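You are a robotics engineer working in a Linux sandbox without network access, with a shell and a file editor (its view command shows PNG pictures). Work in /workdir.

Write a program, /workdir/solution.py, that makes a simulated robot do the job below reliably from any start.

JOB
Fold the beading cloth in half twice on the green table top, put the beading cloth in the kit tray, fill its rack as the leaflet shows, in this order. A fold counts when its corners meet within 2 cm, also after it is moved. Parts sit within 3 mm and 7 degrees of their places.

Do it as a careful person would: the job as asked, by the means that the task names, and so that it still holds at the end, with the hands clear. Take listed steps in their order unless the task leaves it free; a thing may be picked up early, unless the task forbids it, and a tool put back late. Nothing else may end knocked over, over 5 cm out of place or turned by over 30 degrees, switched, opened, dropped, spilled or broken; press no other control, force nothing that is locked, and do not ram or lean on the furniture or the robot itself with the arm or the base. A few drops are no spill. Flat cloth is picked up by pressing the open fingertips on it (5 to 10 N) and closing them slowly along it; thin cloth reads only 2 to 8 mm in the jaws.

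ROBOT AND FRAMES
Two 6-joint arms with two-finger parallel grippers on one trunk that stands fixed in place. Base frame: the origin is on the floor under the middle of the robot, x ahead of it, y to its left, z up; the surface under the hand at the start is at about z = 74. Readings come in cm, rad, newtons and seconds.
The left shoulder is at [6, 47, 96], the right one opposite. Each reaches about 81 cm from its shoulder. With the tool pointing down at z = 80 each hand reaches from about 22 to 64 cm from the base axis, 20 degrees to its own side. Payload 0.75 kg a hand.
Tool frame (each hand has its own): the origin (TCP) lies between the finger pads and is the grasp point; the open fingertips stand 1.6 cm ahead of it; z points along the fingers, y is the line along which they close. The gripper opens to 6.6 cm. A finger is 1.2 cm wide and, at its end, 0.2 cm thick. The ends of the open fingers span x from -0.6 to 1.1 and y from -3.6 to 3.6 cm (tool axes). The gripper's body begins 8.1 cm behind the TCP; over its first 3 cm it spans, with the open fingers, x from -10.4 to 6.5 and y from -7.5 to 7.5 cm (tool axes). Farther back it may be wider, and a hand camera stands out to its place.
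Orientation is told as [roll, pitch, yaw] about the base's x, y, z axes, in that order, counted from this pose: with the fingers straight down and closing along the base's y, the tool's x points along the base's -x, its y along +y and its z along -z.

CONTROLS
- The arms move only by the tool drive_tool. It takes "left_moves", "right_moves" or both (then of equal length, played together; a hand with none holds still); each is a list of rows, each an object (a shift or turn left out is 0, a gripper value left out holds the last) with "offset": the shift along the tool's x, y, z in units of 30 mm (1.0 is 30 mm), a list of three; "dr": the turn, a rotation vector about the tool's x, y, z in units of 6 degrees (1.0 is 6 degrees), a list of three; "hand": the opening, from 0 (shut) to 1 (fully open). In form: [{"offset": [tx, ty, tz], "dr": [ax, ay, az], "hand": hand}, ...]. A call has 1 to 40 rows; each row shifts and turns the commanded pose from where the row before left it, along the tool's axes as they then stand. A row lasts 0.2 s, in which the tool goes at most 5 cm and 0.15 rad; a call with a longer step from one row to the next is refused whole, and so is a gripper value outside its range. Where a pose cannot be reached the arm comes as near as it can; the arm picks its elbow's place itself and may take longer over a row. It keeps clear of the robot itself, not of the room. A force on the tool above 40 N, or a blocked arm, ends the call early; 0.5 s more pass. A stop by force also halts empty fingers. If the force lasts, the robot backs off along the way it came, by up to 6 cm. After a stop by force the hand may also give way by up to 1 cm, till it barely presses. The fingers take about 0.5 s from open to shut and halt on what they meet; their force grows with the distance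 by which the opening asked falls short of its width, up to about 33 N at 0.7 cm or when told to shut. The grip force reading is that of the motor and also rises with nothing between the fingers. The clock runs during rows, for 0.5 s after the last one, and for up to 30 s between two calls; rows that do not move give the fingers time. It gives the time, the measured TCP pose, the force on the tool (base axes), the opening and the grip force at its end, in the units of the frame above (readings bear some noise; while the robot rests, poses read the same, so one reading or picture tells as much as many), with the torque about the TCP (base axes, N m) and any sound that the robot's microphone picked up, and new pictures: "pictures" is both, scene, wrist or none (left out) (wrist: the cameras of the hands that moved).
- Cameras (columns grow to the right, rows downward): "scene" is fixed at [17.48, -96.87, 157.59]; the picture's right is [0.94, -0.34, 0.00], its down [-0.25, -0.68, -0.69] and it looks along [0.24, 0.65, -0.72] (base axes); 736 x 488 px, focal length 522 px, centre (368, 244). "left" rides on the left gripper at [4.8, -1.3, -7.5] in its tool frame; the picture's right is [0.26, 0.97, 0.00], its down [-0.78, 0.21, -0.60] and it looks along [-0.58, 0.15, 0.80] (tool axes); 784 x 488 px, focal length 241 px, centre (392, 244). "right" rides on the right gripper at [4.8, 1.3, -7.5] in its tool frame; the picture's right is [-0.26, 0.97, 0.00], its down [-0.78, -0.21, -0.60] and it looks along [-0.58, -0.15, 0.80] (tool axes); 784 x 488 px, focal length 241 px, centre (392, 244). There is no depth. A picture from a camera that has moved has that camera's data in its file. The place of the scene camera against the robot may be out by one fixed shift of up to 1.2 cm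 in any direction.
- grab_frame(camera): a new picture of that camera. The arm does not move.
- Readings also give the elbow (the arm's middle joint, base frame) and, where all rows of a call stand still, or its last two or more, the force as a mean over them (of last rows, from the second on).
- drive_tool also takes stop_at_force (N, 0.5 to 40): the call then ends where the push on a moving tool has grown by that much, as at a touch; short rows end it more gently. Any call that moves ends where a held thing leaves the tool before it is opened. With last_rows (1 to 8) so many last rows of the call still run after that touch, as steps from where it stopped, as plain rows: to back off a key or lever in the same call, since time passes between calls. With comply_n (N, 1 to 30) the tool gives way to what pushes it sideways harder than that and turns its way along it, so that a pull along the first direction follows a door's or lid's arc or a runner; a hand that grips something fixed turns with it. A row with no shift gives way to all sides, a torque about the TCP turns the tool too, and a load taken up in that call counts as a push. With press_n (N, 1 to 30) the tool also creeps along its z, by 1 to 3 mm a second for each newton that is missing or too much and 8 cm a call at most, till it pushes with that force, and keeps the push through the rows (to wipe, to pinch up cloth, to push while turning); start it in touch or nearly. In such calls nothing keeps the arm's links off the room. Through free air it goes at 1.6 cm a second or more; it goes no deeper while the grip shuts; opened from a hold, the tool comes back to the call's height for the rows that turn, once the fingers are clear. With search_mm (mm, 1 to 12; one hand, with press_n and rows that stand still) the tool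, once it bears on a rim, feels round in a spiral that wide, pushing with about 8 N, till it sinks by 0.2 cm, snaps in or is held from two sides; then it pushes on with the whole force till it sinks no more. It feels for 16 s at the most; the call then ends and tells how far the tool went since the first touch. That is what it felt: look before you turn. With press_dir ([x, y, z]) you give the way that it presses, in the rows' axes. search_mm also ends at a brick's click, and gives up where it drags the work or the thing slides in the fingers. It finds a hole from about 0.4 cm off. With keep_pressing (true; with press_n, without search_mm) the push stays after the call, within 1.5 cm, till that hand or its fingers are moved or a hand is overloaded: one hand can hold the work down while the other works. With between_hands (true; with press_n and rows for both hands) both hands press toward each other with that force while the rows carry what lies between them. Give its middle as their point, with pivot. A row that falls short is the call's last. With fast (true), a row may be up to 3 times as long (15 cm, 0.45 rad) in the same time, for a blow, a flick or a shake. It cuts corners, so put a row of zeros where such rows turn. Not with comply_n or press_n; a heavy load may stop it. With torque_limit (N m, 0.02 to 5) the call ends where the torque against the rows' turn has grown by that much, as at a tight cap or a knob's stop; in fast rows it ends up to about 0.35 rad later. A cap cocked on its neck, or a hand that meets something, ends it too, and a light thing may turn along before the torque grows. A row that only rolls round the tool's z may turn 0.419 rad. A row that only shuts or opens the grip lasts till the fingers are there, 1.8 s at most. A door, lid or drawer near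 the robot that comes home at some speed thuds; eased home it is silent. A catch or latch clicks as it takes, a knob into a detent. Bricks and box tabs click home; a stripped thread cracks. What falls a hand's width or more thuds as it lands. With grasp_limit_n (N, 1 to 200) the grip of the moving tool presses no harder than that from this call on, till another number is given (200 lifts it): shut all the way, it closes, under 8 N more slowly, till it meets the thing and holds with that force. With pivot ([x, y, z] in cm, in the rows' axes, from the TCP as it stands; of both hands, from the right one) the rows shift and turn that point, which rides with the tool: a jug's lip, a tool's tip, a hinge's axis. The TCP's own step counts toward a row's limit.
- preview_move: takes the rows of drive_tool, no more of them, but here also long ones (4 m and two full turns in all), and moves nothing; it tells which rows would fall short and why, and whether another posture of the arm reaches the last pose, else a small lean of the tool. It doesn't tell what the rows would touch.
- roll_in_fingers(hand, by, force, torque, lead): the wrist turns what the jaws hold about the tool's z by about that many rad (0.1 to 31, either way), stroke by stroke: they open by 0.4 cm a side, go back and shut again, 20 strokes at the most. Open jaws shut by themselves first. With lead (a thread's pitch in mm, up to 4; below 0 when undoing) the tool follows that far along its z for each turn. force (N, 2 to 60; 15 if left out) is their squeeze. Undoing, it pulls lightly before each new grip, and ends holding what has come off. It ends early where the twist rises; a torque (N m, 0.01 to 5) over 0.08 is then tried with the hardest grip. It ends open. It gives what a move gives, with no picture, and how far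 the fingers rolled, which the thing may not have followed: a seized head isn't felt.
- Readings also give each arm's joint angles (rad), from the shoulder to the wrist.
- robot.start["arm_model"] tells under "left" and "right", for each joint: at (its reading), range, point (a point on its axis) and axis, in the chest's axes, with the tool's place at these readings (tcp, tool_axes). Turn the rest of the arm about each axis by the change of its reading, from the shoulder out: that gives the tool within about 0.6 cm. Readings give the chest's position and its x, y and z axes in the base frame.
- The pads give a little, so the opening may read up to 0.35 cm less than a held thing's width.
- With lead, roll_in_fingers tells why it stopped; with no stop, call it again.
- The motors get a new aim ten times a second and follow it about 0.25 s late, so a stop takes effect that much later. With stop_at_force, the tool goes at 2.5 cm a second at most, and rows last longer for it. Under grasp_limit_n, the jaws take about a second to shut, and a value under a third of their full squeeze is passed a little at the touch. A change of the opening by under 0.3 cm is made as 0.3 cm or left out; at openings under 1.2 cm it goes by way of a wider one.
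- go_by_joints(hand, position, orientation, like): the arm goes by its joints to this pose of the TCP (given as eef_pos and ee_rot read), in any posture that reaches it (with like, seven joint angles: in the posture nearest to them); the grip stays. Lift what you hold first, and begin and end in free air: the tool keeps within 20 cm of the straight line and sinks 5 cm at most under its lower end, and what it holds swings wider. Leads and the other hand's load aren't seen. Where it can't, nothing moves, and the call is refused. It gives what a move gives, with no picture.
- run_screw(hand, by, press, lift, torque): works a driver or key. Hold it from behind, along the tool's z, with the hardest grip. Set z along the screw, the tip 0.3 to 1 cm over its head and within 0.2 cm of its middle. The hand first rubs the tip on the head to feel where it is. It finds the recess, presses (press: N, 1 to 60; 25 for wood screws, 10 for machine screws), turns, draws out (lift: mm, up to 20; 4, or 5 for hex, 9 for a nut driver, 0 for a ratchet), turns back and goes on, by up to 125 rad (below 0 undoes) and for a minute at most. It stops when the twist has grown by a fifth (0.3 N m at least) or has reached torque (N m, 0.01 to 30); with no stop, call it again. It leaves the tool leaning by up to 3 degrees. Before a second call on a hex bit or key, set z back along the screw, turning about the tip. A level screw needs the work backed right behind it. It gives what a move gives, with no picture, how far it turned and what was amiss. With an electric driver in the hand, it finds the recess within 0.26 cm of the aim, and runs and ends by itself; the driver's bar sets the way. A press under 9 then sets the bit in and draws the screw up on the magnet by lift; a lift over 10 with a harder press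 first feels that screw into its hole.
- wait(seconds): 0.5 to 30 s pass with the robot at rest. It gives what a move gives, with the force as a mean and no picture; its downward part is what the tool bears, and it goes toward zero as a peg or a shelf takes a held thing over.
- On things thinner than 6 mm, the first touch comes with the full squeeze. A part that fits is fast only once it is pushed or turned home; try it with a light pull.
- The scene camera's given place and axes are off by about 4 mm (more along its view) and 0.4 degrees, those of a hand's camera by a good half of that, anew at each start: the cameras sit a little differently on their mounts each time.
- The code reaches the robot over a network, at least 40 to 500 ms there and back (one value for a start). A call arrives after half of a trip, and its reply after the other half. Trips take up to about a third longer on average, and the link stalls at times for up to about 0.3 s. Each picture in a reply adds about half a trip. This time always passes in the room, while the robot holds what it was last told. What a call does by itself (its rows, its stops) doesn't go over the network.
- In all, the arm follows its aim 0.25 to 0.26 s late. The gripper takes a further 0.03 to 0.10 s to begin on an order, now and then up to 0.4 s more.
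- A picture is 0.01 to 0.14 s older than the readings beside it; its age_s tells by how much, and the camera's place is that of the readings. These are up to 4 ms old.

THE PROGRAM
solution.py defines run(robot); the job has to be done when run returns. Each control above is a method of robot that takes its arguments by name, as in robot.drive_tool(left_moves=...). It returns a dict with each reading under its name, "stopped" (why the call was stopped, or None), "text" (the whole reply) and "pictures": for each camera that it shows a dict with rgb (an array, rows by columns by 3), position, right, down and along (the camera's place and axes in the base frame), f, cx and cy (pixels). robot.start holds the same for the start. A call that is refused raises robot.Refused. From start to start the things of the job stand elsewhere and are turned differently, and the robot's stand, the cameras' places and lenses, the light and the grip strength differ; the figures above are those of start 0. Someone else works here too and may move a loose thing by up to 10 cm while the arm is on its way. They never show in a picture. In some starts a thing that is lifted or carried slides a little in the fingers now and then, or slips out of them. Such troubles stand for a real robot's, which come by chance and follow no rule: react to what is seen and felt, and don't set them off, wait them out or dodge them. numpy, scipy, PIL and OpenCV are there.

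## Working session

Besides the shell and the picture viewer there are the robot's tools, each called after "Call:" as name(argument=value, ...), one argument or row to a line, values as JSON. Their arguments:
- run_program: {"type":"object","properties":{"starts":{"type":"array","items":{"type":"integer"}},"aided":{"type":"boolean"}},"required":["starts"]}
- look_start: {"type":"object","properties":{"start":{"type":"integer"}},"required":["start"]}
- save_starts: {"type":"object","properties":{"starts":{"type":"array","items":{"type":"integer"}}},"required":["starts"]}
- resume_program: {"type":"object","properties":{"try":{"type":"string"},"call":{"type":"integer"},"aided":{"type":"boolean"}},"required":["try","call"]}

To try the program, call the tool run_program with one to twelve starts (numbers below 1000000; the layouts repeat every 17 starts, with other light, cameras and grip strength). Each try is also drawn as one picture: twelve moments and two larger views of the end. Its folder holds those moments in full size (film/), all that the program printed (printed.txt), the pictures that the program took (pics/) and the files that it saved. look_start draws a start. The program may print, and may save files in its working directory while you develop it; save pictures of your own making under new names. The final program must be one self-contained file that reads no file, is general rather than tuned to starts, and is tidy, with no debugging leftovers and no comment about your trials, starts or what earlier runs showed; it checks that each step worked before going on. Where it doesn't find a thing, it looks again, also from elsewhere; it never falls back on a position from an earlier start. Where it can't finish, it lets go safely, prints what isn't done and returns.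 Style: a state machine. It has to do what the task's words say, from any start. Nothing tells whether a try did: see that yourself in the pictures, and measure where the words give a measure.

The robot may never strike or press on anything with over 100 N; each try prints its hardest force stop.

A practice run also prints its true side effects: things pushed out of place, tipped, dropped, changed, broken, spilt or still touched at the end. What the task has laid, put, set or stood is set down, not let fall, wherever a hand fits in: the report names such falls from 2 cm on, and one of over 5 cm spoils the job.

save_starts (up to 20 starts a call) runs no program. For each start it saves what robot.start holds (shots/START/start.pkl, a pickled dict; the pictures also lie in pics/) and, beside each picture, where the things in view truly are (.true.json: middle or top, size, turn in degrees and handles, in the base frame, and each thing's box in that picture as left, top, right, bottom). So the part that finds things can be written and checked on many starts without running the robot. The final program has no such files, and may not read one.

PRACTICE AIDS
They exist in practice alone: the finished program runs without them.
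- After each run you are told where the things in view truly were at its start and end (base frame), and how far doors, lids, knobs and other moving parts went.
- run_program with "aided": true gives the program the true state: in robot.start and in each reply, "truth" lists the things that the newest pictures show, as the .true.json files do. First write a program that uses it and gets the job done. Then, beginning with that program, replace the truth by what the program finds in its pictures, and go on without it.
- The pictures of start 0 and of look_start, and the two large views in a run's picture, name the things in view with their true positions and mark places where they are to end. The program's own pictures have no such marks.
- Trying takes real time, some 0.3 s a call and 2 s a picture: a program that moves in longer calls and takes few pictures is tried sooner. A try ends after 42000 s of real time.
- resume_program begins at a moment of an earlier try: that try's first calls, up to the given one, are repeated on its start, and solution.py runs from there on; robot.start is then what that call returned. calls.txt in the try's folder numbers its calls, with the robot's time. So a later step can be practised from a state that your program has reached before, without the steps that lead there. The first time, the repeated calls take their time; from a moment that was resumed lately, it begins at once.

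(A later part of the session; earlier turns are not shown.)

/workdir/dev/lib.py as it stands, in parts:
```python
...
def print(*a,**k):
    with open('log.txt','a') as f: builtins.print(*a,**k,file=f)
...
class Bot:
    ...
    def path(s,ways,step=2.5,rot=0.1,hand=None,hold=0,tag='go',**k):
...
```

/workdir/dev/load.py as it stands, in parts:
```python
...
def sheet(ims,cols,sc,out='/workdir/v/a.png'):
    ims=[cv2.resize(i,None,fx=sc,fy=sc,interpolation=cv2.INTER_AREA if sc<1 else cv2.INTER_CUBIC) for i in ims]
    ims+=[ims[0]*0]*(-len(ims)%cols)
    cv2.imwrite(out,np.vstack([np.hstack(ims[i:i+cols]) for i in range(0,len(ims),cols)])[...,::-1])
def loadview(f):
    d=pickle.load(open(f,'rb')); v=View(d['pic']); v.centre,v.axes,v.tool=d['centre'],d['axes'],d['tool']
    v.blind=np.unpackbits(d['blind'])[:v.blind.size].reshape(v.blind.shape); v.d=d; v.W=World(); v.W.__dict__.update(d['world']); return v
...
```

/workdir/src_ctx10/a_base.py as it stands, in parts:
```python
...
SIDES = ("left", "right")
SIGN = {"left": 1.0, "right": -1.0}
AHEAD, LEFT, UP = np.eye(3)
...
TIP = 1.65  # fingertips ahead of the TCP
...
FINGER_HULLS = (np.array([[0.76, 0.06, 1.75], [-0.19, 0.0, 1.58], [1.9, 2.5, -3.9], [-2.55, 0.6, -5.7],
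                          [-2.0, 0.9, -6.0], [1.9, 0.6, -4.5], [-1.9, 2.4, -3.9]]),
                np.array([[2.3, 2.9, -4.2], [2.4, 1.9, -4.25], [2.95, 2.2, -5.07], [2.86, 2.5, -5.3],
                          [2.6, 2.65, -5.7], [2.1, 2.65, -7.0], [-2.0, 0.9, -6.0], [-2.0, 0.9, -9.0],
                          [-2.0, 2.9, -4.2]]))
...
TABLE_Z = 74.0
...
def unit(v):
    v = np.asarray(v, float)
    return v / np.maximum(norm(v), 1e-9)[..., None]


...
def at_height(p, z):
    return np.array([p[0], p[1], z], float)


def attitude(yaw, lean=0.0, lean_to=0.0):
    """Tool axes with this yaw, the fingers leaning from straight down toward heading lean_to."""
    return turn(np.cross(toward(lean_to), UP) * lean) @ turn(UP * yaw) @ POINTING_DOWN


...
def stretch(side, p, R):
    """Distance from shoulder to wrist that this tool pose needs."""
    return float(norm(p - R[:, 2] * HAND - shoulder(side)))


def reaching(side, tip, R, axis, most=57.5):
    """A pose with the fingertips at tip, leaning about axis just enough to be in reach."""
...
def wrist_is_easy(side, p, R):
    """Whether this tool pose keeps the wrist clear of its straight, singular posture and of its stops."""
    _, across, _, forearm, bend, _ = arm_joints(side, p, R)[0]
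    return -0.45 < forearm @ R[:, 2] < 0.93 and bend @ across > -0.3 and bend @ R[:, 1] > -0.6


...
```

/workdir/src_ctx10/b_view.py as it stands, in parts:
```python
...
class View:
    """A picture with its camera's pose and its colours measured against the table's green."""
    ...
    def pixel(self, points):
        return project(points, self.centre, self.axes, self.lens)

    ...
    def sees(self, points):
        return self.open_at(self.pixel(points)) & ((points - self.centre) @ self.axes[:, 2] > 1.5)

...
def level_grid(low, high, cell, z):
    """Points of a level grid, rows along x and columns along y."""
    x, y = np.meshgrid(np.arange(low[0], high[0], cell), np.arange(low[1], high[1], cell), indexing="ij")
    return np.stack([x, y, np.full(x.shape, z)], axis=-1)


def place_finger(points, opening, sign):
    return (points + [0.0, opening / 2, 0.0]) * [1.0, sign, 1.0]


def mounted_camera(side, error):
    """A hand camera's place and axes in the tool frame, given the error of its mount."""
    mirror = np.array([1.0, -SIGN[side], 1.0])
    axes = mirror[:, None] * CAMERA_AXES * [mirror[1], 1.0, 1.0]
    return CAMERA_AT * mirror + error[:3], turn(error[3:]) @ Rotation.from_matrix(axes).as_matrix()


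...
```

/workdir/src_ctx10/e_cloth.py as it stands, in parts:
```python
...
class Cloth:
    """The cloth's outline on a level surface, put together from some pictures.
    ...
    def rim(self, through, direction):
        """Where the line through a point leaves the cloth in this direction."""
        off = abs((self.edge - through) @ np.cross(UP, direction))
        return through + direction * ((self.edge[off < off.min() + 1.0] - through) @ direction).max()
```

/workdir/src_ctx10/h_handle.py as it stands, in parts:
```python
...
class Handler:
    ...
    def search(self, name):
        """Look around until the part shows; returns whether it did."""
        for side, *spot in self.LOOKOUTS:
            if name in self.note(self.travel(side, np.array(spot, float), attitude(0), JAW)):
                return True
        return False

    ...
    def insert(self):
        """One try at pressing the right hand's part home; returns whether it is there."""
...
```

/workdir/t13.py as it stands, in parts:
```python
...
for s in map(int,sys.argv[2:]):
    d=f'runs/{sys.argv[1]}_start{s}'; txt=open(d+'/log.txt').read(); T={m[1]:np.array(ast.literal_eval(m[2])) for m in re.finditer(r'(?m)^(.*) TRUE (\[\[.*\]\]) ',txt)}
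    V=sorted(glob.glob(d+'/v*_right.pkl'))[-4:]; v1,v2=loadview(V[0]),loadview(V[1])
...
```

Call:
run_program(
  starts=[4006,4023,4002,4013,4005,4008],
  aided=true,
)

```text
start 4006: the program ran to its end; ended at 72 s after 35 calls; force stops 0; side effects: none; picture: runs/038_start4006/film.png
truly, at the start (base frame, cm): beading cloth middle [49.6, 0.0, 74.1], its own corners [[32.2, 16.0, 74.1], [33.8, -16.3, 74.1], [66.1, -15.3, 74.1], [64.5, 16.9, 74.1]], 100% lying open; green table top top [59.5, -2.0, 74.0], turned -90.0 degrees; kit tray top [55.0, -35.5, 74.5], turned -90.0 degrees; sample tube middle [58.2, 32.4, 77.2], turned -90.0 degrees; sample tube middle [47.4, 26.0, 77.2], turned 60.0 degrees; sample tube middle [41.1, 42.5, 77.2], turned -151.0 degrees; needle case middle [42.4, 28.0, 77.2], turned -74.0 degrees; thread bobbin middle [36.5, 36.3, 75.1], turned 29.0 degrees; thread bobbin middle [63.4, 44.1, 75.1], turned 97.0 degrees; beeswax cake middle [38.1, 26.0, 75.7], turned -96.0 degrees
truly, at the end (base frame, cm): beading cloth middle [49.5, 0.1, 74.1], its own corners [[34.6, 16.9, 74.1], [33.7, -15.3, 74.1], [65.5, -15.5, 74.1], [63.3, 16.8, 74.1]], 99% lying open; green table top top [59.5, -2.0, 74.0], turned -90.0 degrees; kit tray top [55.0, -35.5, 74.5], turned -90.0 degrees; sample tube middle [58.2, 32.4, 77.2], turned -90.0 degrees; sample tube middle [47.4, 26.0, 77.2], turned 60.0 degrees; sample tube middle [41.1, 42.5, 77.2], turned -151.0 degrees; needle case middle [42.4, 28.0, 77.2], turned -74.0 degrees; thread bobbin middle [36.5, 36.3, 75.1], turned 29.0 degrees; beeswax cake middle [38.1, 26.0, 75.7], turned -96.0 degrees; kit tray middle [51.0, -35.5, 77.5], turned -90.0 degrees;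 leaflet middle [79.9, -37.0, 87.3], turned -90.0 degrees
Stopping: the step 'inspect cloth' keeps failing.

start 4023: the program ran to its end; ended at 62 s after 35 calls; force stops 0; side effects: none; picture: runs/038_start4023/film.png
truly, at the start (base frame, cm): beading cloth middle [49.6, 0.0, 74.1], its own corners [[32.2, 16.0, 74.1], [33.8, -16.3, 74.1], [66.1, -15.3, 74.1], [64.5, 16.9, 74.1]], 100% lying open; green table top top [59.5, -2.0, 74.0], turned -90.0 degrees; kit tray top [55.0, -35.5, 74.5], turned -90.0 degrees; sample tube middle [58.2, 32.4, 77.2], turned -90.0 degrees; sample tube middle [47.4, 26.0, 77.2], turned 60.0 degrees; sample tube middle [41.1, 42.5, 77.2], turned -151.0 degrees; needle case middle [42.4, 28.0, 77.2], turned -74.0 degrees; thread bobbin middle [36.5, 36.3, 75.1], turned 29.0 degrees; thread bobbin middle [63.4, 44.1, 75.1], turned 97.0 degrees; beeswax cake middle [38.1, 26.0, 75.7], turned -96.0 degrees; kit tray middle [51.0, -35.5, 77.5], turned -90.0 degrees
truly, at the end (base frame, cm): beading cloth middle [49.1, -0.1, 74.1], its own corners [[32.0, 15.8, 74.1], [33.6, -16.4, 74.1], [65.4, -15.4, 74.1], [63.5, 16.8, 74.1]], 100% lying open; green table top top [59.5, -2.0, 74.0], turned -90.0 degrees; kit tray top [55.0, -35.5, 74.5], turned -90.0 degrees; sample tube middle [58.2, 32.4, 77.2], turned -90.0 degrees; sample tube middle [47.4, 26.0, 77.2], turned 60.0 degrees; sample tube middle [41.1, 42.5, 77.2], turned -151.0 degrees; needle case middle [42.4, 28.0, 77.2], turned -74.0 degrees; thread bobbin middle [36.5, 36.3, 75.1], turned 29.0 degrees; thread bobbin middle [63.4, 44.1, 75.1], turned 97.0 degrees; beeswax cake middle [38.1, 26.0, 75.7], turned -96.0 degrees; kit tray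 middle [51.0, -35.5, 77.5], turned -90.0 degrees; leaflet middle [79.9, -37.0, 87.3], turned -90.0 degrees
Stopping: the step 'inspect cloth' keeps failing.

start 4002: the program ran to its end; ended at 64 s after 34 calls; force stops 0; side effects: none; picture: runs/038_start4002/film.png
truly, at the start (base frame, cm): beading cloth middle [46.6, -0.1, 74.1], its own corners [[28.6, 15.4, 74.1], [31.2, -16.9, 74.1], [63.5, -14.9, 74.1], [60.9, 17.3, 74.1]], 100% lying open; green table top top [54.5, -2.0, 74.0], turned -90.0 degrees; kit tray top [50.0, -35.5, 74.5], turned -90.0 degrees; sample tube middle [40.7, 50.4, 77.2], turned -14.0 degrees; sample tube middle [37.3, 21.2, 77.2], turned -54.0 degrees; sample tube middle [32.3, 37.8, 77.2], turned -124.0 degrees; needle case middle [42.7, 29.5, 77.2], turned -59.0 degrees; thread bobbin middle [55.3, 24.5, 75.1], turned -157.0 degrees; thread bobbin middle [45.2, 18.4, 75.1], turned -110.0 degrees; beeswax cake middle [29.3, 24.5, 75.7], turned 165.0 degrees; kit tray middle [46.0, -35.5, 77.5], turned -90.0 degrees
truly, at the end (base frame, cm): beading cloth middle [46.2, -0.3, 74.1], its own corners [[28.6, 15.2, 74.1], [31.2, -17.0, 74.1], [62.9, -15.2, 74.1], [60.0, 16.9, 74.1]], 100% lying open; green table top top [54.5, -2.0, 74.0], turned -90.0 degrees; kit tray top [50.0, -35.5, 74.5], turned -90.0 degrees; sample tube middle [40.7, 50.4, 77.2], turned -14.0 degrees; sample tube middle [37.3, 21.2, 77.2], turned -54.0 degrees; sample tube middle [32.3, 37.8, 77.2], turned -124.0 degrees; needle case middle [42.7, 29.5, 77.2], turned -59.0 degrees; thread bobbin middle [55.3, 24.5, 75.1], turned -157.0 degrees; thread bobbin middle [45.2, 18.4, 75.1], turned -110.0 degrees; beeswax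 cake middle [29.3, 24.5, 75.7], turned 165.0 degrees; kit tray middle [46.0, -35.5, 77.5], turned -90.0 degrees; leaflet middle [74.9, -37.0, 87.3], turned -90.0 degrees
Stopping: the step 'inspect cloth' keeps failing.

start 4013: the program ran to its end; ended at 73 s after 35 calls; force stops 0; side effects: none; picture: runs/038_start4013/film.png
truly, at the start (base frame, cm): beading cloth middle [43.1, -0.8, 74.1], its own corners [[25.3, 14.8, 74.1], [27.6, -17.5, 74.1], [59.9, -15.7, 74.1], [57.5, 16.5, 74.1]], 100% lying open; green table top top [54.5, -2.0, 74.0], turned -90.0 degrees; kit tray top [50.0, -35.5, 74.5], turned -90.0 degrees; sample tube middle [45.4, 28.0, 77.2], turned -21.0 degrees; sample tube middle [46.6, 37.7, 77.2], turned -137.0 degrees; sample tube middle [60.1, 34.9, 77.2], turned 57.0 degrees; needle case middle [29.8, 27.4, 77.2], turned -75.0 degrees; thread bobbin middle [39.8, 34.6, 75.1], turned -140.0 degrees; thread bobbin middle [30.2, 40.5, 75.1], turned 169.0 degrees; beeswax cake middle [35.4, 22.7, 75.7], turned -44.0 degrees; kit tray middle [46.0, -35.5, 77.5], turned -90.0 degrees
truly, at the end (base frame, cm): beading cloth middle [42.7, -0.9, 74.1], its own corners [[25.2, 14.7, 74.1], [27.5, -17.5, 74.1], [59.3, -15.8, 74.1], [56.9, 16.3, 74.1]], 100% lying open; green table top top [54.5, -2.0, 74.0], turned -90.0 degrees; kit tray top [50.0, -35.5, 74.5], turned -90.0 degrees; sample tube middle [45.4, 28.0, 77.2], turned -21.0 degrees; sample tube middle [46.6, 37.7, 77.2], turned -137.0 degrees; sample tube middle [60.1, 34.9, 77.2], turned 57.0 degrees; needle case middle [29.8, 27.4, 77.2], turned -75.0 degrees; thread bobbin middle [39.8, 34.6, 75.1], turned -140.0 degrees; thread bobbin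 middle [30.2, 40.5, 75.1], turned 169.0 degrees; beeswax cake middle [35.4, 22.7, 75.7], turned -44.0 degrees; kit tray middle [46.0, -35.5, 77.5], turned -90.0 degrees; leaflet middle [74.1, -39.2, 87.3], turned -89.0 degrees
Stopping: the step 'inspect cloth' keeps failing.

start 4005: the program ran to its end; ended at 77 s after 37 calls; force stops 0; side effects: none; picture: runs/038_start4005/film.png
truly, at the start (base frame, cm): beading cloth middle [51.6, 9.9, 74.1], its own corners [[33.6, 25.4, 74.1], [36.2, -6.9, 74.1], [68.5, -4.9, 74.1], [65.9, 27.3, 74.1]], 100% lying open; green table top top [59.5, 8.0, 74.0], turned -90.0 degrees; kit tray top [55.0, -25.5, 74.5], turned -90.0 degrees; sample tube middle [44.2, 35.5, 77.2], turned 123.0 degrees; sample tube middle [41.8, 28.5, 77.2], turned 164.0 degrees; sample tube middle [56.7, 31.7, 77.2], turned -134.0 degrees; needle case middle [33.1, 35.3, 77.2], turned -56.0 degrees; thread bobbin middle [35.2, 27.9, 75.1], turned 140.0 degrees; thread bobbin middle [59.7, 55.6, 75.1], turned 47.0 degrees; beeswax cake middle [36.7, 45.4, 75.7], turned -88.0 degrees; kit tray middle [51.0, -25.5, 77.5], turned -90.0 degrees
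truly, at the end (base frame, cm): beading cloth middle [51.5, 10.1, 74.1], its own corners [[33.8, 25.2, 74.1], [37.0, -6.7, 74.1], [68.1, -4.7, 74.1], [65.2, 27.5, 74.1]], 100% lying open; green table top top [59.5, 8.0, 74.0], turned -90.0 degrees; kit tray top [55.0, -25.5, 74.5], turned -90.0 degrees; sample tube middle [44.2, 35.5, 77.2], turned 123.0 degrees; sample tube middle [41.8, 28.5, 77.2], turned 164.0 degrees; sample tube middle [56.7, 31.7, 77.2], turned -134.0 degrees; needle case middle [33.1, 35.3, 77.2], turned -56.0 degrees; thread bobbin middle [35.2, 27.9, 75.1], turned 140.0 degrees; thread bobbin middle [59.7, 55.6, 75.1], turned 47.0 degrees; beeswax cake middle [36.7, 45.4, 75.7], turned -88.0 degrees; kit tray middle [51.0, -25.5, 77.5], turned -90.0 degrees; leaflet middle [79.0, -28.1, 87.3], turned -91.0 degrees
Stopping: the step 'inspect cloth' keeps failing.

start 4008: the program ran to its end; ended at 76 s after 35 calls; force stops 0; side effects: none; picture: runs/038_start4008/film.png
truly, at the start (base frame, cm): beading cloth middle [46.6, 9.9, 74.1], its own corners [[28.6, 25.4, 74.1], [31.2, -6.9, 74.1], [63.5, -4.9, 74.1], [60.9, 27.3, 74.1]], 100% lying open; green table top top [54.5, 8.0, 74.0], turned -90.0 degrees; kit tray top [50.0, -25.5, 74.5], turned -90.0 degrees; sample tube middle [63.4, 32.3, 77.2], turned -65.0 degrees; sample tube middle [36.7, 34.4, 77.2], turned 143.0 degrees; sample tube middle [28.7, 40.2, 77.2], turned -104.0 degrees; needle case middle [35.3, 43.7, 77.2], turned -66.0 degrees; thread bobbin middle [43.2, 38.9, 75.1], turned -78.0 degrees; thread bobbin middle [30.2, 34.4, 75.1], turned 158.0 degrees; beeswax cake middle [59.2, 39.1, 75.7], turned -39.0 degrees; kit tray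 middle [46.0, -25.5, 77.5], turned -90.0 degrees
truly, at the end (base frame, cm): beading cloth middle [46.3, 10.1, 74.1], its own corners [[28.4, 25.2, 74.1], [31.7, -7.0, 74.1], [63.3, -4.5, 74.1], [60.0, 27.7, 74.1]], 100% lying open; green table top top [54.5, 8.0, 74.0], turned -90.0 degrees; kit tray top [50.0, -25.5, 74.5], turned -90.0 degrees; sample tube middle [63.4, 32.3, 77.2], turned -65.0 degrees; sample tube middle [36.7, 34.4, 77.2], turned 143.0 degrees; sample tube middle [28.7, 40.2, 77.2], turned -104.0 degrees; needle case middle [35.3, 43.7, 77.2], turned -66.0 degrees; thread bobbin middle [43.2, 38.9, 75.1], turned -78.0 degrees; thread bobbin middle [30.2, 34.4, 75.1], turned 158.0 degrees; beeswax cake middle [59.2, 39.1, 75.7], turned -39.0 degrees; kit tray middle [46.0, -25.5, 77.5], turned -90.0 degrees; leaflet middle [74.5, -28.5, 87.3], turned -89.0 degrees
Stopping: the step 'inspect cloth' keeps failing.
```

```bash
cd /workdir; grep -E "^(STATE|CLOTH|own|BEFORE|PINCH|EVENT)" runs/038_start4006/log.txt | sed -e 's/  */ /g' -e 's/, 74\.[0-9]//g' | cut -c1-150 | head -60
```

```text
STATE CALIBRATE 
STATE FIND_TRAY 
STATE FIRST_FOLD 
own left [32.09 16.05 74.1 ] [64.35 15.74 74.1 ] [ True True] [48.2 14.07 74.1 ]
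own right [ 65.59 -15.18 74.1 ] [ 33.47 -15.75 74.1 ] [ True True] [ 49.51 -14.55 74.1 ]
BEFORE 0.0 0.0 TRUE [[32.2, 16.0], [33.8, -16.3], [66.1, -15.3], [64.5, 16.9]] 74.3 1.0
PINCH 10 [48.47 13.75 74.19] [ 49.82 -14.25 74.1 ]
PINCH TRUE [[36.4, 17.2], [36.0, -15.1], [64.3, -15.3], [62.5, 17.0]] 75.6 0.89
STATE INSPECT_CLOTH 
CLOTH None [31.56 32.59] 735 [49.27 0.33 74.1 ] [48.78 -0.45 74.1 ] [1 1 0 0]
STATE INSPECT_CLOTH 
CLOTH None [28.96 33.07] 744 [50.21 0.5 74.3 ] [49.27 0.33 74.1 ] [0 0 1 1]
STATE INSPECT_CLOTH 
CLOTH None [28.5 33. ] 734 [50.48 0.5 74.3 ] [50.21 0.5 74.3 ] [0 0 1 1]
STATE INSPECT_CLOTH 
CLOTH None [28.2 33. ] 731 [50.63 0.48 74.3 ] [50.48 0.5 74.3 ] [0 0 1 1]
STATE INSPECT_CLOTH 
CLOTH None [28.2 32.8] 731 [50.65 0.45 74.3 ] [50.63 0.48 74.3 ] [0 0 1 1]
STATE INSPECT_CLOTH 
CLOTH None [28.2 32.94] 730 [50.67 0.49 74.3 ] [50.65 0.45 74.3 ] [0 0 1 1]
STATE INSPECT_CLOTH 
CLOTH None [28.05 32.85] 729 [50.7 0.47 74.3 ] [50.67 0.49 74.3 ] [0 0 1 1]
STATE INSPECT_CLOTH 
CLOTH None [28.05 32.85] 729 [50.69 0.45 74.3 ] [50.7 0.47 74.3 ] [0 0 1 1]
STATE INSPECT_CLOTH 
CLOTH None [28.05 32.85] 729 [50.72 0.42 74.3 ] [50.69 0.45 74.3 ] [0 0 1 1]
STATE INSPECT_CLOTH 
CLOTH None [28.05 32.85] 728 [50.76 0.44 74.3 ] [50.72 0.42 74.3 ] [0 0 1 1]
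STATE INSPECT_CLOTH 
CLOTH None [28.05 32.85] 728 [50.71 0.42 74.3 ] [50.76 0.44 74.3 ] [0 0 1 1]
STATE INSPECT_CLOTH 
CLOTH None [28.05 32.85] 728 [50.76 0.42 74.3 ] [50.71 0.42 74.3 ] [0 0 1 1]
STATE INSPECT_CLOTH 
CLOTH None [27.9 32.85] 727 [50.78 0.41 74.3 ] [50.76 0.42 74.3 ] [0 0 1 1]
STATE INSPECT_CLOTH 
CLOTH None [27.9 33. ] 727 [50.77 0.44 74.3 ] [50.78 0.41 74.3 ] [0 0 1 1]
STATE INSPECT_CLOTH 
CLOTH None [27.9 33. ] 727 [50.79 0.41 74.3 ] [50.77 0.44 74.3 ] [0 0 1 1]
STATE INSPECT_CLOTH 
CLOTH None [27.9 32.85] 727 [50.79 0.4 74.3 ] [50.79 0.41 74.3 ] [0 0 1 1]
STATE INSPECT_CLOTH 
CLOTH None [27.9 32.85] 726 [50.77 0.41 74.3 ] [50.79 0.4 74.3 ] [0 0 1 1]
STATE INSPECT_CLOTH 
CLOTH None [27.9 32.85] 727 [50.8 0.4 74.3] [50.77 0.41 74.3 ] [0 0 1 1]
STATE INSPECT_CLOTH 
CLOTH None [27.9 32.85] 726 [50.82 0.41 74.3 ] [50.8 0.4 74.3] [0 0 1 1]
STATE INSPECT_CLOTH 
CLOTH None [27.9 32.85] 726 [50.84 0.43 74.3 ] [50.82 0.41 74.3 ] [0 0 1 1]
STATE INSPECT_CLOTH 
CLOTH None [27.9 32.85] 726 [50.85 0.43 74.3 ] [50.84 0.43 74.3 ] [0 0 1 1]
STATE INSPECT_CLOTH 
CLOTH None [27.9 32.85] 725 [50.84 0.43 74.3 ] [50.85 0.43 74.3 ] [0 0 1 1]
STATE INSPECT_CLOTH 
CLOTH None [27.9 32.85] 725 [50.85 0.44 74.3 ] [50.84 0.43 74.3 ] [0 0 1 1]
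STATE INSPECT_CLOTH 
CLOTH None [27.9 32.85] 724 [50.85 0.45 74.3 ] [50.85 0.44 74.3 ] [0 0 1 1]
STATE INSPECT_CLOTH 
```

```bash
cd /workdir; for s in 4006 4023 4002 4013 4005 4008; do grep -E "^(BEFORE|PINCH)" runs/038_start$s/log.txt | sed -e 's/  */ /g' -e 's/, 74\.[0-9]//g' | cut -c1-150; done; cat > t40.py <<'E'
import sys,glob,re; sys.path.insert(0,'dev'); from load import *
ims=[]
for s in sys.argv[2:]:
    d=f'runs/{sys.argv[1]}_start{s}'
    n=int(re.search(r'PINCH (\d+)',open(d+'/log.txt').read()).group(1))
    for side in SIDES: ims.append(loadview(f'{d}/v{n:03d}_{side}.pkl').d['pic']['rgb'])
n=sorted(glob.glob(f'runs/038_start4023/v*_left.pkl'))[4]
print(n)
ims+=[loadview(n).d['pic']['rgb'],loadview(n.replace('left','right')).d['pic']['rgb']]
sheet(ims,2,0.85)
E
python3 t40.py 038 4006 4023
```

```text
BEFORE 0.0 0.0 TRUE [[32.2, 16.0], [33.8, -16.3], [66.1, -15.3], [64.5, 16.9]] 74.3 1.0
PINCH 10 [48.47 13.75 74.19] [ 49.82 -14.25 74.1 ]
PINCH TRUE [[36.4, 17.2], [36.0, -15.1], [64.3, -15.3], [62.5, 17.0]] 75.6 0.89
BEFORE 0.0 0.0 TRUE [[32.2, 16.0], [33.8, -16.3], [66.1, -15.3], [64.5, 16.9]] 74.3 1.0
PINCH 10 [48.54 13.78 74.15] [ 49.63 -14.47 74.07]
PINCH TRUE [[34.2, 16.0], [35.9, -16.3], [64.1, -15.4], [62.2, 16.8]] 75.7 0.93
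BEFORE 0.0 0.0 TRUE [[28.6, 15.4], [31.2, -16.9], [63.5, -14.9], [60.9, 17.3]] 74.3 1.0
PINCH 9 [45.03 14.08 74.11] [ 47.48 -14.53 74.1 ]
PINCH TRUE [[30.6, 15.4], [33.5, -16.9], [61.7, -15.0], [58.6, 17.1]] 75.6 0.91
BEFORE 0.0 0.0 TRUE [[25.3, 14.8], [27.6, -17.5], [59.9, -15.7], [57.5, 16.5]] 74.3 1.0
PINCH 10 [41.19 13.32 74.15] [ 43.34 -15.63 74.12]
PINCH TRUE [[27.3, 14.9], [29.7, -17.4], [57.9, -15.9], [55.3, 16.3]] 75.7 0.91
BEFORE 0.0 0.0 TRUE [[33.6, 25.4], [36.2, -6.9], [68.5, -4.9], [65.9, 27.3]] 74.3 1.0
PINCH 12 [49.59 23.69 73.94] [53.07 -3.64 74.41]
PINCH TRUE [[35.7, 25.5], [39.2, -6.7], [67.3, -4.3], [63.7, 27.8]] 75.8 0.91
BEFORE 0.0 0.0 TRUE [[28.6, 25.4], [31.2, -6.9], [63.5, -4.9], [60.9, 27.3]] 74.3 1.0
PINCH 10 [44.39 24.05 74.04] [47.67 -4.55 74.19]
PINCH TRUE [[30.5, 25.5], [33.7, -6.8], [61.9, -4.8], [58.8, 27.4]] 75.7 0.91
runs/038_start4023/v012_left.pkl
```

View /workdir/v/a.png

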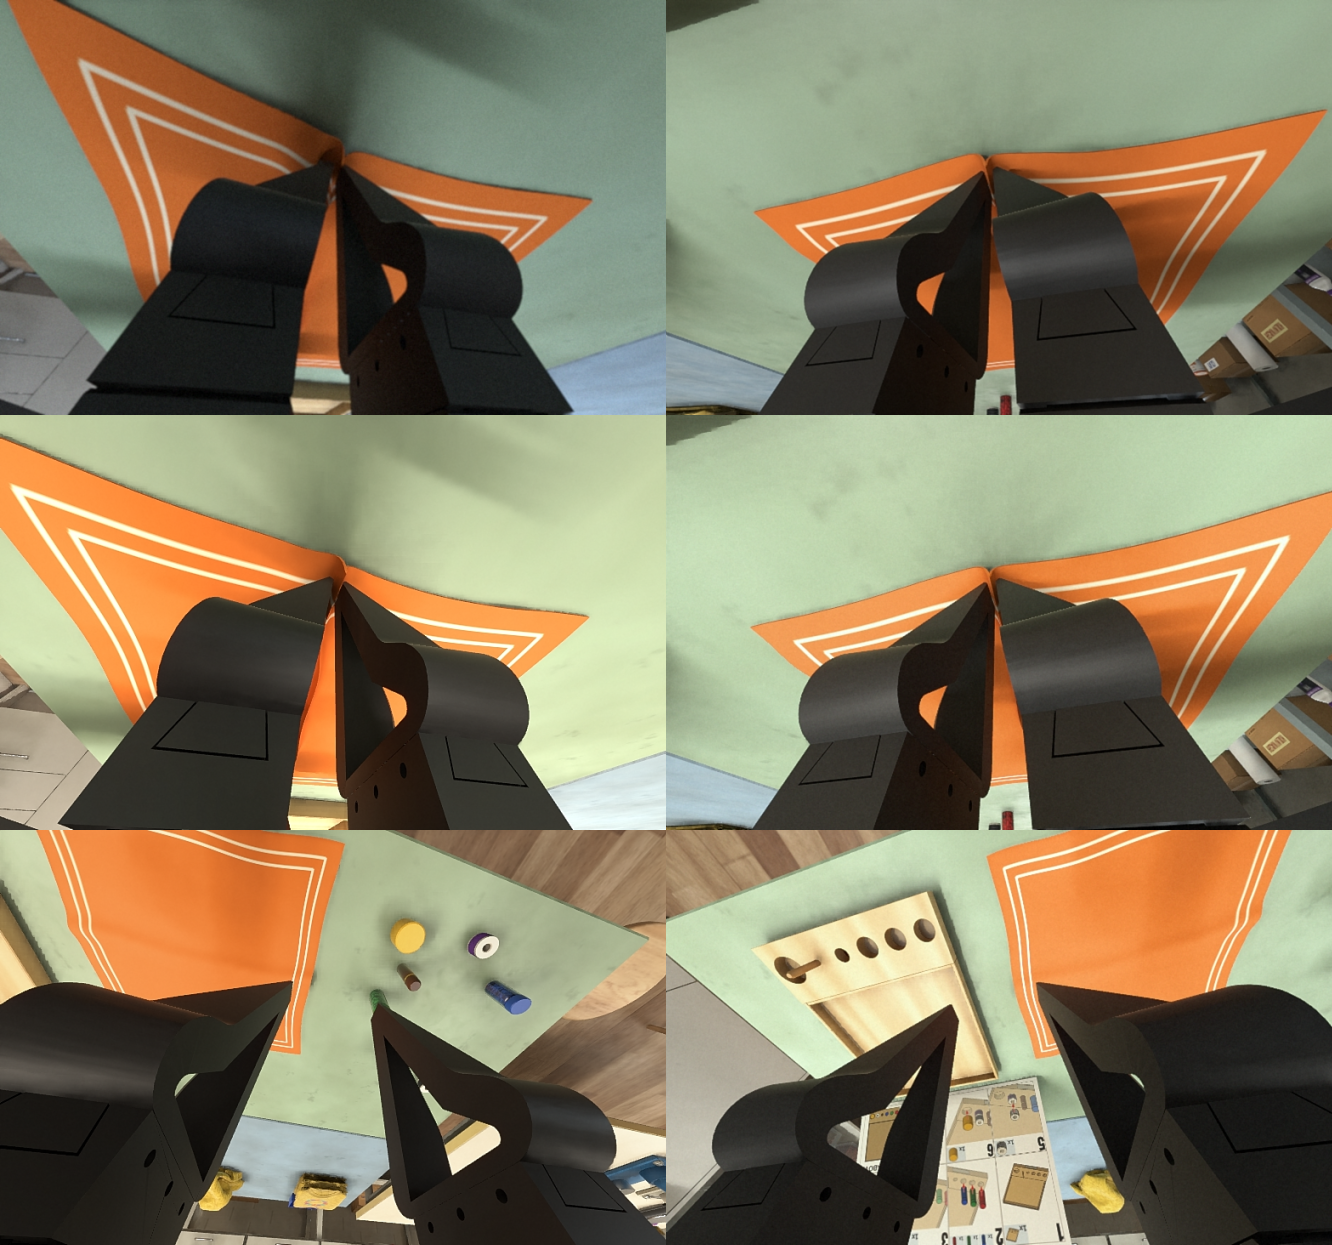

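```bash
cd /workdir; cat > t41.py <<'E'
import sys,glob,re; sys.path.insert(0,'dev'); from load import *
for d in sorted(glob.glob(f'runs/{sys.argv[1]}_start*')):
  for n in re.findall(r'PINCH (\d+)',open(d+'/log.txt').read()):
    out=[]
    for side in SIDES:
        v=loadview(f'{d}/v{int(n):03d}_{side}.pkl'); p,R=v.tool; tip=at_height(p+R[:,2]*TIP,TABLE_Z)
        across=unit(at_height(R[:,1],0)); across*=np.sign(across[0]); inward=-unit(at_height(R[:,0],0))
        c=Cloth([v],tip,span=24)
        T=np.array([t for t in v.d['truth'] if t['name']=='beading cloth'][0]['own_corners'])
        a,b=(T[0],T[3]) if side=='left' else (T[1],T[2])
        s=''
        for k in (2,3.5,5):
            r=[(c.rim(tip+inward*k,sg*across)-tip)@across for sg in(-1,1)]
            s+=' | %.1f %.1f'%(r[1]-r[0],r[0]+r[1])
        out.append('%s true %.1f %.1f'%(side[0],(b-a)@across,(a+b-2*tip)@across)+s)
    print(d[-4:],n,*out,sep='   ')
E
python3 t41.py 038; grep -h "^CLOTH [12]" runs/037_*/log.txt | sed -e 's/  */ /g' | cut -d']' -f1,2 | cut -d'[' -f1,2 | sort | tr '\n' ';'
```

```text
4002   9   l true 28.0 -0.5 | 28.2 0.3 | 27.9 0.6 | 6.0 -20.8   r true 28.3 0.0 | 28.5 0.3 | 5.1 -23.1 | 3.5 -24.5
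4005   12   l true 28.1 0.8 | 10.2 -17.3 | 6.5 -20.5 | 5.3 -21.3   r true 28.2 0.1 | 28.2 0.2 | 28.0 0.2 | 6.3 -21.3
4006   10   l true 26.1 2.4 | 26.4 3.1 | 26.3 3.2 | 3.7 -19.4   r true 28.3 0.4 | 28.6 0.1 | 28.2 0.2 | 7.2 -20.3
4008   10   l true 28.4 0.9 | 28.2 0.5 | 6.2 -21.1 | 4.7 -22.0   r true 28.3 -0.1 | 28.7 0.3 | 28.4 0.2 | 5.6 -22.5
4013   10   l true 28.0 0.4 | 11.0 -16.9 | 7.2 -20.5 | 5.9 -21.2   r true 28.2 0.8 | 28.7 0.2 | 28.4 0.2 | 6.3 -21.7
4023   10   l true 28.0 -0.4 | 28.2 0.5 | 27.9 0.7 | 5.6 -21.2   r true 28.2 0.4 | 28.6 0.1 | 7.5 -20.5 | 6.6 -21.3
CLOTH 1 [16.95 32.55] 480 ;CLOTH 1 [17.04 33.09] 489 ;CLOTH 1 [17.04 33.24] 500 ;CLOTH 1 [17.05 32.82] 491 ;CLOTH 1 [17.1 33.15] 496 ;CLOTH 1 [17.12 33.01] 505 ;CLOTH 1 [17.13 32.86] 505 ;CLOTH 1 [17.69 34.45] 528 ;CLOTH 2 [16.13 16.1 ] 245 ;CLOTH 2 [16.2 17.1] 249 ;CLOTH 2 [16.24 16.12] 246 ;CLOTH 2 [16.35 16.35] 247 ;CLOTH 2 [16.44 16.14] 247 ;CLOTH 2 [16.5 16.65] 257 ;CLOTH 2 [16.5 17.25] 257 ;CLOTH 2 [16.5 17.25] 260 ;CLOTH 2 [16.52 17.18] 255 ;CLOTH 2 [16.59 16.34] 246 ;CLOTH 2 [16.63 16.9 ] 260 ;CLOTH 2 [16.64 16.65] 252 ;CLOTH 2 [16.66 16.83] 260 ;CLOTH 2 [16.66 17.25] 255 ;CLOTH 2 [16.68 16.96] 255 ;CLOTH 2 [16.71 16.56] 253 ;CLOTH 2 [16.75 16.54] 252 ;CLOTH 2 [16.78 16.61] 254 ;CLOTH 2 [16.8 16.65] 259 ;CLOTH 2 [16.91 16.79] 258 ;CLOTH 2 [17.06 16.74] 256 ;CLOTH 2 [17.1 16.8] 259 ;CLOTH 2 [17.58 17.34] 265 ;CLOTH 2 [17.79 18.08] 290 ;CLOTH 2 [18.05 16.59] 256 ;CLOTH 2 [18.46 17.95] 292 ;
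```

```bash
cd /workdir; cat > t42.py <<'E'
import sys; sys.path.insert(0,'dev'); from load import *
def mk(side,p,R,op):
    v=View(dict(f=241,cx=392,cy=244,position=[0,0,0],right=[1,0,0],down=[0,1,0],along=[0,0,1],rgb=np.zeros((488,784,3),np.uint8)))
    v.centre,v.axes=mounted_camera(side,np.zeros(6))
    for sg in(1,-1):
        for hull in FINGER_HULLS: cv2.fillConvexPoly(v.blind,cv2.convexHull(np.round(v.pixel(place_finger(hull,op,sg))).astype(np.int32)),1)
    v.blind=cv2.dilate(v.blind,np.ones((9,9),np.uint8)); v.centre,v.axes=p+R@v.centre,R@v.axes
    return v
for op,back,apart,h in ((4.2,9,17,22),(0,9,17,22),(0,6,17,22),(0,4,19,24),(0,2,20,24),(0,0,20,22)):
    out=[]
    for c in ((43,-1),(50,0),(52,10),(38,-5),(41,10),(47,10),(55,-3)):
        c=np.array([*c,74.]); g=level_grid(c[:2]-18,c[:2]+18,0.5,74.); seen=np.zeros(g.shape[:2],bool); ok=1
        for s in SIDES:
            p,R=reaching(s,c+[-back,apart*SIGN[s],h-TIP],attitude(0),AHEAD,58.5); seen|=mk(s,p,R,op).sees(g); ok&=stretch(s,p,R)<58.6
        out.append('%.3f%s'%(seen.mean(),' ' if ok else '!'))
    print(op,back,apart,h,*out)
E
python3 t42.py; for s in 4010 4013; do grep -E "^(STATE [MSF][AEMTI][KCOR]|CLOTH|look2)" runs/037_start$s/log.txt | sed -e 's/  */ /g' | cut -c1-130; done
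```

```text
4.2 9 17 22 0.733  0.733  0.733  0.733  0.733  0.733  0.733 
0 9 17 22 0.911  0.911  0.911  0.911  0.911  0.911  0.911 
0 6 17 22 0.850  0.850  0.849  0.850  0.850  0.850  0.850 
0 4 19 24 0.804  0.804  0.818  0.804  0.804  0.804  0.807 
0 2 20 24 0.742  0.742  0.772  0.742  0.742  0.742  0.758 
0 0 20 22 0.678  0.678  0.715  0.678  0.678  0.682  0.705 
STATE FIRST_FOLD 
CLOTH 1 [17.04 33.24] 500 [36.69 -4.63 74.3 ] [37.1 -4.74 74. ] [1 1 1 1]
STATE SECOND_FOLD 
CLOTH 2 [16.78 16.61] 254 [35.85 -3.63 74.8 ] [36.04 -4.28 74. ] [1 1 1 0]
look2 TRUE [[27.7, 4.2, 74.3], [27.6, 3.6, 74.4], [27.9, 3.3, 74.6], [28.1, 3.3, 74.1]] 76.1 0.27
STATE MAKE_ROOM 
CLOTH 2 [16.75 16.54] 252 [35.79 -1.3 74.8 ] [35.85 0.84 74.8 ] [1 1 0 1]
look2 TRUE [[27.9, 6.6, 74.3], [27.7, 5.9, 74.4], [28.0, 5.7, 74.6], [28.2, 5.7, 74.1]] 76.1 0.27
STATE MAKE_ROOM 
CLOTH 2 [16.71 16.56] 253 [35.69 -0.01 74.8 ] [35.79 0.82 74.8 ] [1 1 1 1]
look2 TRUE [[27.7, 7.9, 74.3], [27.6, 7.2, 74.4], [27.9, 7.0, 74.6], [28.0, 7.0, 74.1]] 76.1 0.28
STATE STOW 
CLOTH 2 [16.35 16.35] 247 [ 49.34 -34.97 75.3 ] [ 49.99 -35.45 74. ] [1 1 1 0]
look2 TRUE [[41.7, -26.6, 74.8], [41.5, -27.5, 74.9], [41.6, -27.9, 75.1], [42.0, -27.2, 74.6]] 77.2 0.27
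STATE FIRST_FOLD 
CLOTH 1 [17.12 33.01] 505 [36.87 -4.1 74.3 ] [37.1 -4.5 74. ] [1 1 1 1]
STATE SECOND_FOLD 
CLOTH 2 [16.5 17.25] 260 [36.42 -2.65 74.8 ] [36.76 -3.9 74. ] [1 1 1 0]
look2 TRUE [[28.4, 4.8, 74.2], [28.9, 5.2, 74.4], [29.2, 4.8, 74.6], [28.7, 3.9, 74.1]] 76.2 0.28
STATE MAKE_ROOM 
CLOTH 2 [16.63 16.9 ] 260 [36.49 -0.89 74.8 ] [36.42 0.82 74.8 ] [1 1 0 1]
look2 TRUE [[28.5, 6.4, 74.2], [29.1, 6.9, 74.4], [29.3, 6.5, 74.6], [28.8, 5.6, 74.1]] 76.2 0.28
STATE MAKE_ROOM 
CLOTH 2 [16.66 16.83] 260 [36.2 0.05 74.8 ] [36.49 0.87 74.8 ] [1 1 1 1]
look2 TRUE [[28.1, 7.2, 74.2], [28.6, 7.7, 74.4], [28.8, 7.3, 74.6], [28.3, 6.4, 74.1]] 76.2 0.28
STATE STOW 
CLOTH 2 [16.24 16.12] 246 [ 48.47 -35.43 75.3 ] [ 49.43 -35.5 74. ] [1 1 1 0]
look2 TRUE [[40.4, -27.7, 74.8], [40.7, -27.9, 74.9], [40.6, -28.7, 75.1], [40.7, -28.1, 74.6]] 77.2 0.27
```

```bash
cd /workdir; cat >> t42.py <<'E'
res=[]
import itertools
for op,back,apart,h,yaw in itertools.product((0,),(9,13,17),(13,17,21),(22,26),(0,0.3,-0.3)):
    out=[]
    for c in ((41,-1),(52,10),(53,-3)):
        c=np.array([*c,74.]); g=level_grid(c[:2]-18,c[:2]+18,0.5,74.); seen=np.zeros(g.shape[:2],bool); ok=1
        for s in SIDES:
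            p,R=reaching(s,c+[-back,apart*SIGN[s],h-TIP],attitude(yaw*SIGN[s]),AHEAD,58.5); seen|=mk(s,p,R,op).sees(g); ok&=stretch(s,p,R)<58.6 and wrist_is_easy(s,p,R)
        out.append(seen.mean()*ok)
    res.append((round(min(out),3),op,back,apart,h,yaw))
print(*sorted(res)[::-1][:10],sep='\n')
E
python3 t42.py | tail -10
```

```text
(np.float64(1.0), 0, 17, 17, 26, 0.3)
(np.float64(0.995), 0, 17, 17, 22, 0.3)
(np.float64(0.993), 0, 17, 13, 26, 0.3)
(np.float64(0.991), 0, 17, 13, 22, 0.3)
(np.float64(0.99), 0, 17, 21, 26, 0.3)
(np.float64(0.989), 0, 13, 13, 26, 0.3)
(np.float64(0.989), 0, 13, 13, 22, 0.3)
(np.float64(0.977), 0, 13, 17, 26, 0.3)
(np.float64(0.976), 0, 13, 21, 26, 0)
(np.float64(0.976), 0, 13, 21, 22, 0)
```

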